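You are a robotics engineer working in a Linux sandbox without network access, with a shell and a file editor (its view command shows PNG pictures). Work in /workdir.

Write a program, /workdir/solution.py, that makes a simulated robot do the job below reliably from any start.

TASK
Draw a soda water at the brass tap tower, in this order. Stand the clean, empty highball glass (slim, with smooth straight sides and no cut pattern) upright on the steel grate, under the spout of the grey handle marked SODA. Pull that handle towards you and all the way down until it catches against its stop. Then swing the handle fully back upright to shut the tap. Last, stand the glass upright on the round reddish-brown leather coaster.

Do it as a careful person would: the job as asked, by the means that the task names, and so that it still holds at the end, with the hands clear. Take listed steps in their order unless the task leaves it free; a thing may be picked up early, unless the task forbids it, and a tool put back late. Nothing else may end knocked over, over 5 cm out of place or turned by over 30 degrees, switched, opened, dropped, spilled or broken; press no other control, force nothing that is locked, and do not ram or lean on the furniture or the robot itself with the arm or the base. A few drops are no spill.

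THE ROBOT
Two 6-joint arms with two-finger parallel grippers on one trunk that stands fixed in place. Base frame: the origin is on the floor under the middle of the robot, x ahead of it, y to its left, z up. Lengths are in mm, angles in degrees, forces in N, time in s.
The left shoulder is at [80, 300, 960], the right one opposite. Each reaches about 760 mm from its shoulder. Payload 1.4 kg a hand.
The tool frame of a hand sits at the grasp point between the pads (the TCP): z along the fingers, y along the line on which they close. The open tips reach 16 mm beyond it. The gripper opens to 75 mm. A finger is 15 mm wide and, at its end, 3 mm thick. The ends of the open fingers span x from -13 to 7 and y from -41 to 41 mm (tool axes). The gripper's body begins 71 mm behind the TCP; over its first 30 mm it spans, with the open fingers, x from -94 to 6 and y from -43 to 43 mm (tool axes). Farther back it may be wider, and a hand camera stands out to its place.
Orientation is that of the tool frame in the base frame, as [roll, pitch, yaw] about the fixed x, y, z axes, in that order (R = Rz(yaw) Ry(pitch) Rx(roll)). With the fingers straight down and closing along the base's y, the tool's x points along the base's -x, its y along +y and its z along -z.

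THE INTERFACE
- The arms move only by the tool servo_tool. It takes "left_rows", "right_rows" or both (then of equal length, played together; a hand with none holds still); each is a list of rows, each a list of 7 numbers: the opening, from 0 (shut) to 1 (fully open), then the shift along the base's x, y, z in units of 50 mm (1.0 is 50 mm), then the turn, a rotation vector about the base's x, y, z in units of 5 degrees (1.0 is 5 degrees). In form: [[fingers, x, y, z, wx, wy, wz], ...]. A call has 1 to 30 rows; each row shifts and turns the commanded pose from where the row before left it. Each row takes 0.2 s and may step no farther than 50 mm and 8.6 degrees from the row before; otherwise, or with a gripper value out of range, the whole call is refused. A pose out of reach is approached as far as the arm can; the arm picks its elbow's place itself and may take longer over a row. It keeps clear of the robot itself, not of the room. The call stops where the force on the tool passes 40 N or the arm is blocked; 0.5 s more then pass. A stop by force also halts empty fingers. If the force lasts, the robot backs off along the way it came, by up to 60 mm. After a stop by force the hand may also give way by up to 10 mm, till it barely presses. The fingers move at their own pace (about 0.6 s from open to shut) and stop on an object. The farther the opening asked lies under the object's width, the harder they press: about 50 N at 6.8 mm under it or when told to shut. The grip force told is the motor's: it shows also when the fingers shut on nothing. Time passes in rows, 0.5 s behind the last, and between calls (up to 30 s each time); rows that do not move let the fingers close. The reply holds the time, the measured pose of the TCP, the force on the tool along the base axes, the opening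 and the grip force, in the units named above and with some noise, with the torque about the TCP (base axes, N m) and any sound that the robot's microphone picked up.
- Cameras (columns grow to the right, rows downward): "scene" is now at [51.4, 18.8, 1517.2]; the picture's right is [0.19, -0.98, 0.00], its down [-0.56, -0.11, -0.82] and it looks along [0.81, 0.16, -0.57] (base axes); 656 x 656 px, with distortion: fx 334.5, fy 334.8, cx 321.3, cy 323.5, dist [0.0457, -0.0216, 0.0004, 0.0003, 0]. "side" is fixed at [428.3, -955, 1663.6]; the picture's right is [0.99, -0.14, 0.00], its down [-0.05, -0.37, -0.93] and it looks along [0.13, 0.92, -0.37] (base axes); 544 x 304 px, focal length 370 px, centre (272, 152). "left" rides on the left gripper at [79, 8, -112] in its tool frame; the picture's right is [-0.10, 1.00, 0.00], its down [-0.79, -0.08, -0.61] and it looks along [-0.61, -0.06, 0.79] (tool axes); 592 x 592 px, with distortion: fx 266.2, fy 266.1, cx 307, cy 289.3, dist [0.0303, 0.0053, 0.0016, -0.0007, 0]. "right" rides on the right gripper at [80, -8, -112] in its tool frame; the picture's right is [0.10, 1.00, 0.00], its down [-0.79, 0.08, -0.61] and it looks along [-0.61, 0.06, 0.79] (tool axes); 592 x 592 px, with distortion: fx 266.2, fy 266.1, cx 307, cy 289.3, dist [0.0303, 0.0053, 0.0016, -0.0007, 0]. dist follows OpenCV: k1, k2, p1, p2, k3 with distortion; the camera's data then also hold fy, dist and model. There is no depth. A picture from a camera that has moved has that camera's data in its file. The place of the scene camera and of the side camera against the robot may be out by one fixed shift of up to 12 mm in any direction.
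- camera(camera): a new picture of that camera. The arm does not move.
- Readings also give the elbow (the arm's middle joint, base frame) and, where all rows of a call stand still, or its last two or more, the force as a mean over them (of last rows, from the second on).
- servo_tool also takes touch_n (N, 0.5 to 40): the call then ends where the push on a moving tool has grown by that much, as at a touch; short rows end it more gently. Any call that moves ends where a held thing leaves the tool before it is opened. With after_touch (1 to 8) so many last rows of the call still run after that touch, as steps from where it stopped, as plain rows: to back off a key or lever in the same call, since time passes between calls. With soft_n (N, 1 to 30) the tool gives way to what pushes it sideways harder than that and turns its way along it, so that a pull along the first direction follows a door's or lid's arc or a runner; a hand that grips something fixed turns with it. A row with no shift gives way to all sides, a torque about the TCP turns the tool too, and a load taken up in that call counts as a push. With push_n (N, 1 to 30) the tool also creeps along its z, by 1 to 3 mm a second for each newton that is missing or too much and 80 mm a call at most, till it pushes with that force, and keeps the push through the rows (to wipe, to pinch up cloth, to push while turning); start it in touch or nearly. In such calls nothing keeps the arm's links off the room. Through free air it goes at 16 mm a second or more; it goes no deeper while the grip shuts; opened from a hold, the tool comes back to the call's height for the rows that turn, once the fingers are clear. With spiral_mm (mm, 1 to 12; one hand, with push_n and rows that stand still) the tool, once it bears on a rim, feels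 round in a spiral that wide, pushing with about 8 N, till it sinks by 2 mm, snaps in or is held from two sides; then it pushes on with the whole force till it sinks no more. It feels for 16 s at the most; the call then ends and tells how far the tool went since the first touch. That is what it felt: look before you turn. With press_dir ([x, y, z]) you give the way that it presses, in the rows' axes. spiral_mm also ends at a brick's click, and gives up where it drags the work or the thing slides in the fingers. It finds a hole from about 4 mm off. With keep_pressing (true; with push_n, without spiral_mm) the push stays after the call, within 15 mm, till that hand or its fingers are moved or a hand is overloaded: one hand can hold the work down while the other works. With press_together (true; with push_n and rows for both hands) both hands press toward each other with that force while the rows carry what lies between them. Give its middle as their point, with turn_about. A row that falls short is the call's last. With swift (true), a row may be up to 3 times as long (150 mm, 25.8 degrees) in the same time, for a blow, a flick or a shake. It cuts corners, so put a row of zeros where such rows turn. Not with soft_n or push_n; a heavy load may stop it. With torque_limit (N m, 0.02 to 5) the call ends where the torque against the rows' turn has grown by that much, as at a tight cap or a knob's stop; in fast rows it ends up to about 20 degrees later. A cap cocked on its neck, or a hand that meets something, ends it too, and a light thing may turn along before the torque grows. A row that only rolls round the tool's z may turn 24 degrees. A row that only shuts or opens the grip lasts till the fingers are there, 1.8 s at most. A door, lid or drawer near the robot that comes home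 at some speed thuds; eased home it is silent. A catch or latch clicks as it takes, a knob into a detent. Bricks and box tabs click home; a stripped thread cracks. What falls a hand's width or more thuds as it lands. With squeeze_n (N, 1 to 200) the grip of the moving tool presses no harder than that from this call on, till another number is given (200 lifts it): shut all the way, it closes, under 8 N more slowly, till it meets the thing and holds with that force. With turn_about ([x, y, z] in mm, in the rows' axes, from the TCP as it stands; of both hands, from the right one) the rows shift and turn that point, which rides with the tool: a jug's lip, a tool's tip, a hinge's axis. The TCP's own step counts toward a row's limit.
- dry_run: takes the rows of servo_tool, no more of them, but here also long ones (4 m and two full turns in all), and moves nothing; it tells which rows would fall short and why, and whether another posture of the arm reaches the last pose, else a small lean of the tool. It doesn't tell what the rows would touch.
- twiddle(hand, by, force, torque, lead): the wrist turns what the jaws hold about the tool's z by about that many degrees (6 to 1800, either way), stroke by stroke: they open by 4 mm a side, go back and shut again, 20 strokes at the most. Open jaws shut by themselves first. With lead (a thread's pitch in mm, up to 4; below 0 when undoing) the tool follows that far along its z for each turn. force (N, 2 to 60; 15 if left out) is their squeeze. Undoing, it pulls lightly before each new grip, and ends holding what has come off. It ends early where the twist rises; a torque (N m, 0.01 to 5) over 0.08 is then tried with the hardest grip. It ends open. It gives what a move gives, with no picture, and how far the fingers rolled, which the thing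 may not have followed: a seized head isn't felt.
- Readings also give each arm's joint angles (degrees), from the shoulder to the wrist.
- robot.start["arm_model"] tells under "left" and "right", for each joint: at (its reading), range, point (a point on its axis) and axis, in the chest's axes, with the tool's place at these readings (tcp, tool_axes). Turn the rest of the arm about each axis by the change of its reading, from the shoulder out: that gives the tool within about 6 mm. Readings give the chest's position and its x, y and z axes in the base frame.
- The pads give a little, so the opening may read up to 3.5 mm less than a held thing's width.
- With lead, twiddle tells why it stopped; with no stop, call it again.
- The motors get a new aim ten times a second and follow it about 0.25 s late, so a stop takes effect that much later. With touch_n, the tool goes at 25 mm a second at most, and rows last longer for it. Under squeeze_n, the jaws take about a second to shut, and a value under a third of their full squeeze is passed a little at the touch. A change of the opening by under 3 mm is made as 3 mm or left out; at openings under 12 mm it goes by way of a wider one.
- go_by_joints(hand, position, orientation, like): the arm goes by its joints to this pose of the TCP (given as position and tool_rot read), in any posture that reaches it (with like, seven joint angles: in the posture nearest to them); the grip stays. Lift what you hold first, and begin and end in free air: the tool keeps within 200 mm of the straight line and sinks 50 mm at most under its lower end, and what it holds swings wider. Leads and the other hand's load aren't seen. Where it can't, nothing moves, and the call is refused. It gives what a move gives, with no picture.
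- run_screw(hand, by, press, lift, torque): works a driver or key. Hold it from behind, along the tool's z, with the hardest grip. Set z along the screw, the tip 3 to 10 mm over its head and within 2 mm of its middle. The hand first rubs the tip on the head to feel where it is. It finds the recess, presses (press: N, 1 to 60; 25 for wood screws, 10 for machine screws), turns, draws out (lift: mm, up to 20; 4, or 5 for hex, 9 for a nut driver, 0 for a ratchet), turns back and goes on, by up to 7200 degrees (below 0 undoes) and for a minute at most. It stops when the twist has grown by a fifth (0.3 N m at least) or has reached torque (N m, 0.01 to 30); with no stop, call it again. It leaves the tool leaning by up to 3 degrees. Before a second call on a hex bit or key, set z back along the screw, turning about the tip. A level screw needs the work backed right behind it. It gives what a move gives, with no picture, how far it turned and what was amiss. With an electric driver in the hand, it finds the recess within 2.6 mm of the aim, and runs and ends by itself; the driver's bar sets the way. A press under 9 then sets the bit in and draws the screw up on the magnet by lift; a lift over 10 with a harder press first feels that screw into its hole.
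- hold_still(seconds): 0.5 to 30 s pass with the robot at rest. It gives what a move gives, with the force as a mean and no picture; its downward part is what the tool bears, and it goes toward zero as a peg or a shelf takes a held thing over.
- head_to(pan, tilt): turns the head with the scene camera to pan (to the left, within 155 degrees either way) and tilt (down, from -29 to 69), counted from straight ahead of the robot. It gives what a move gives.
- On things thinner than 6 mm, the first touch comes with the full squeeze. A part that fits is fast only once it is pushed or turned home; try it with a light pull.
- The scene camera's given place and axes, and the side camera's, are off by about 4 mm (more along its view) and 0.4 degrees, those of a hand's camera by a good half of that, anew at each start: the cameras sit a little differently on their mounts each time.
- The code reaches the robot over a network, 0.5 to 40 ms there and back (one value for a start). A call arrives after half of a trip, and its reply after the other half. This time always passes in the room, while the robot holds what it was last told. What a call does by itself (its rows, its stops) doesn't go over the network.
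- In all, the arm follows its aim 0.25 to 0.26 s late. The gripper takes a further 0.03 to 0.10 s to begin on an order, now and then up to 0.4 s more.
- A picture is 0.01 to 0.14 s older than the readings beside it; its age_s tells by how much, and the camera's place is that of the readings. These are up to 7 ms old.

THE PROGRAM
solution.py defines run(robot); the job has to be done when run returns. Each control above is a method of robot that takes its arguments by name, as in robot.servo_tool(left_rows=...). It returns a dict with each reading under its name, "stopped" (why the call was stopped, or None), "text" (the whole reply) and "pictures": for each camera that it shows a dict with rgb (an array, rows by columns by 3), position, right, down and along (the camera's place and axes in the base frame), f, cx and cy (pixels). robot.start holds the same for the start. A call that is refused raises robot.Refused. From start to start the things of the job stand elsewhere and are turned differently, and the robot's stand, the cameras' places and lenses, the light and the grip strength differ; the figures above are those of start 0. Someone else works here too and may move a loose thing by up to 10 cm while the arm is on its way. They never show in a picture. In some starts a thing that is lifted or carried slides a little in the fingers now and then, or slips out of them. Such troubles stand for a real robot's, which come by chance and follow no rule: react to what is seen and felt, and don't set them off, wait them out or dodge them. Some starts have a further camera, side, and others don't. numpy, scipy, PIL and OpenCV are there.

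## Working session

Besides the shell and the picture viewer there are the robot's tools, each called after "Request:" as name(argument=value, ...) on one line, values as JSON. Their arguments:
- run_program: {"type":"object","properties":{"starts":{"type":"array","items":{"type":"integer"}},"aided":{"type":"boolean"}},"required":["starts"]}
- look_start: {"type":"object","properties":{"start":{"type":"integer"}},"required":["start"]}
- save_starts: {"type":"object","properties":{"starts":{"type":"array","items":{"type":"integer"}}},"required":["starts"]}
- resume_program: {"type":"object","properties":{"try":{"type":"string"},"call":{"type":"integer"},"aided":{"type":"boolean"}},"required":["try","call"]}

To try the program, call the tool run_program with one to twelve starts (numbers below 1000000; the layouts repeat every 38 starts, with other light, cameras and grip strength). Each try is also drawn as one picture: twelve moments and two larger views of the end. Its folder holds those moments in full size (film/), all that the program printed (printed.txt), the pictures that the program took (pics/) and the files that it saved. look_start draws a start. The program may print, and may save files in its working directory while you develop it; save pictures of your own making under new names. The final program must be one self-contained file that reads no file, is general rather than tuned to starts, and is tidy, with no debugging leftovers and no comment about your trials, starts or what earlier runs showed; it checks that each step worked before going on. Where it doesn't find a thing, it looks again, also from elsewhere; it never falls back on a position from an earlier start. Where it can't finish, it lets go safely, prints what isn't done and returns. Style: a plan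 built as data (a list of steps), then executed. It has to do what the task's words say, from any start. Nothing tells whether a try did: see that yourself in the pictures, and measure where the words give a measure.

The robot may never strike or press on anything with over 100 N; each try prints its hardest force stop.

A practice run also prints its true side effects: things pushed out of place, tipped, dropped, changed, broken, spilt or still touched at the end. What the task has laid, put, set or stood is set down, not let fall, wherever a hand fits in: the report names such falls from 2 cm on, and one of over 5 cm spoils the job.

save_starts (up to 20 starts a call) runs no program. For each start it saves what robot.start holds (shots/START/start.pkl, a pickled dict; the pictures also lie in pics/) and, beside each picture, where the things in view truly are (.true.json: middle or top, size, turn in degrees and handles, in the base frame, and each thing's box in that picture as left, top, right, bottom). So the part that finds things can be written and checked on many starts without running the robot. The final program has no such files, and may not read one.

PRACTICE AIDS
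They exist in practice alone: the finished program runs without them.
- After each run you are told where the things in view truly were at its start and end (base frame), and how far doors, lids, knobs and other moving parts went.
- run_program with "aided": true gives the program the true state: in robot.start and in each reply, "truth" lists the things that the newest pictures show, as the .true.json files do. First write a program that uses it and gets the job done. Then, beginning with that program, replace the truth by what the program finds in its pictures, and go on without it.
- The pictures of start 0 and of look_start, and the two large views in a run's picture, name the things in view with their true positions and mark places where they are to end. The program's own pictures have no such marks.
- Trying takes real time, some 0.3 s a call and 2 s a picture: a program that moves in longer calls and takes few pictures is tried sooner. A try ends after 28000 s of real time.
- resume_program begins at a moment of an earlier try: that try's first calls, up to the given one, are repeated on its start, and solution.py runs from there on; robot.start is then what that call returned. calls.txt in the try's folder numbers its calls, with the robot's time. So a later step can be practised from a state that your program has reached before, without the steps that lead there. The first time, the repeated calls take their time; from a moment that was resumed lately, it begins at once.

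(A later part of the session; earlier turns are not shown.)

View /workdir/runs/025_start2004/film.png

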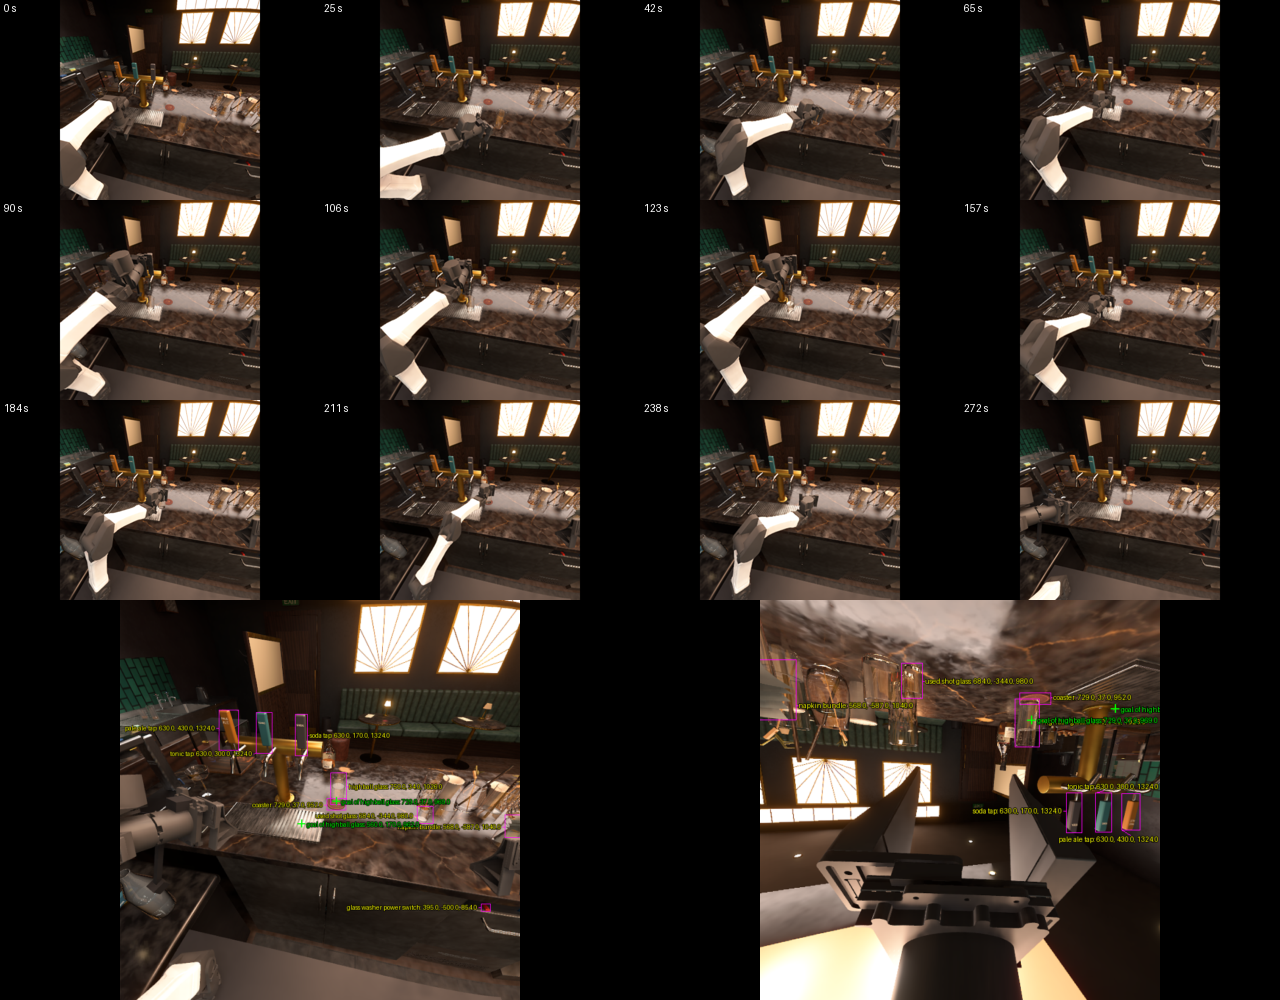

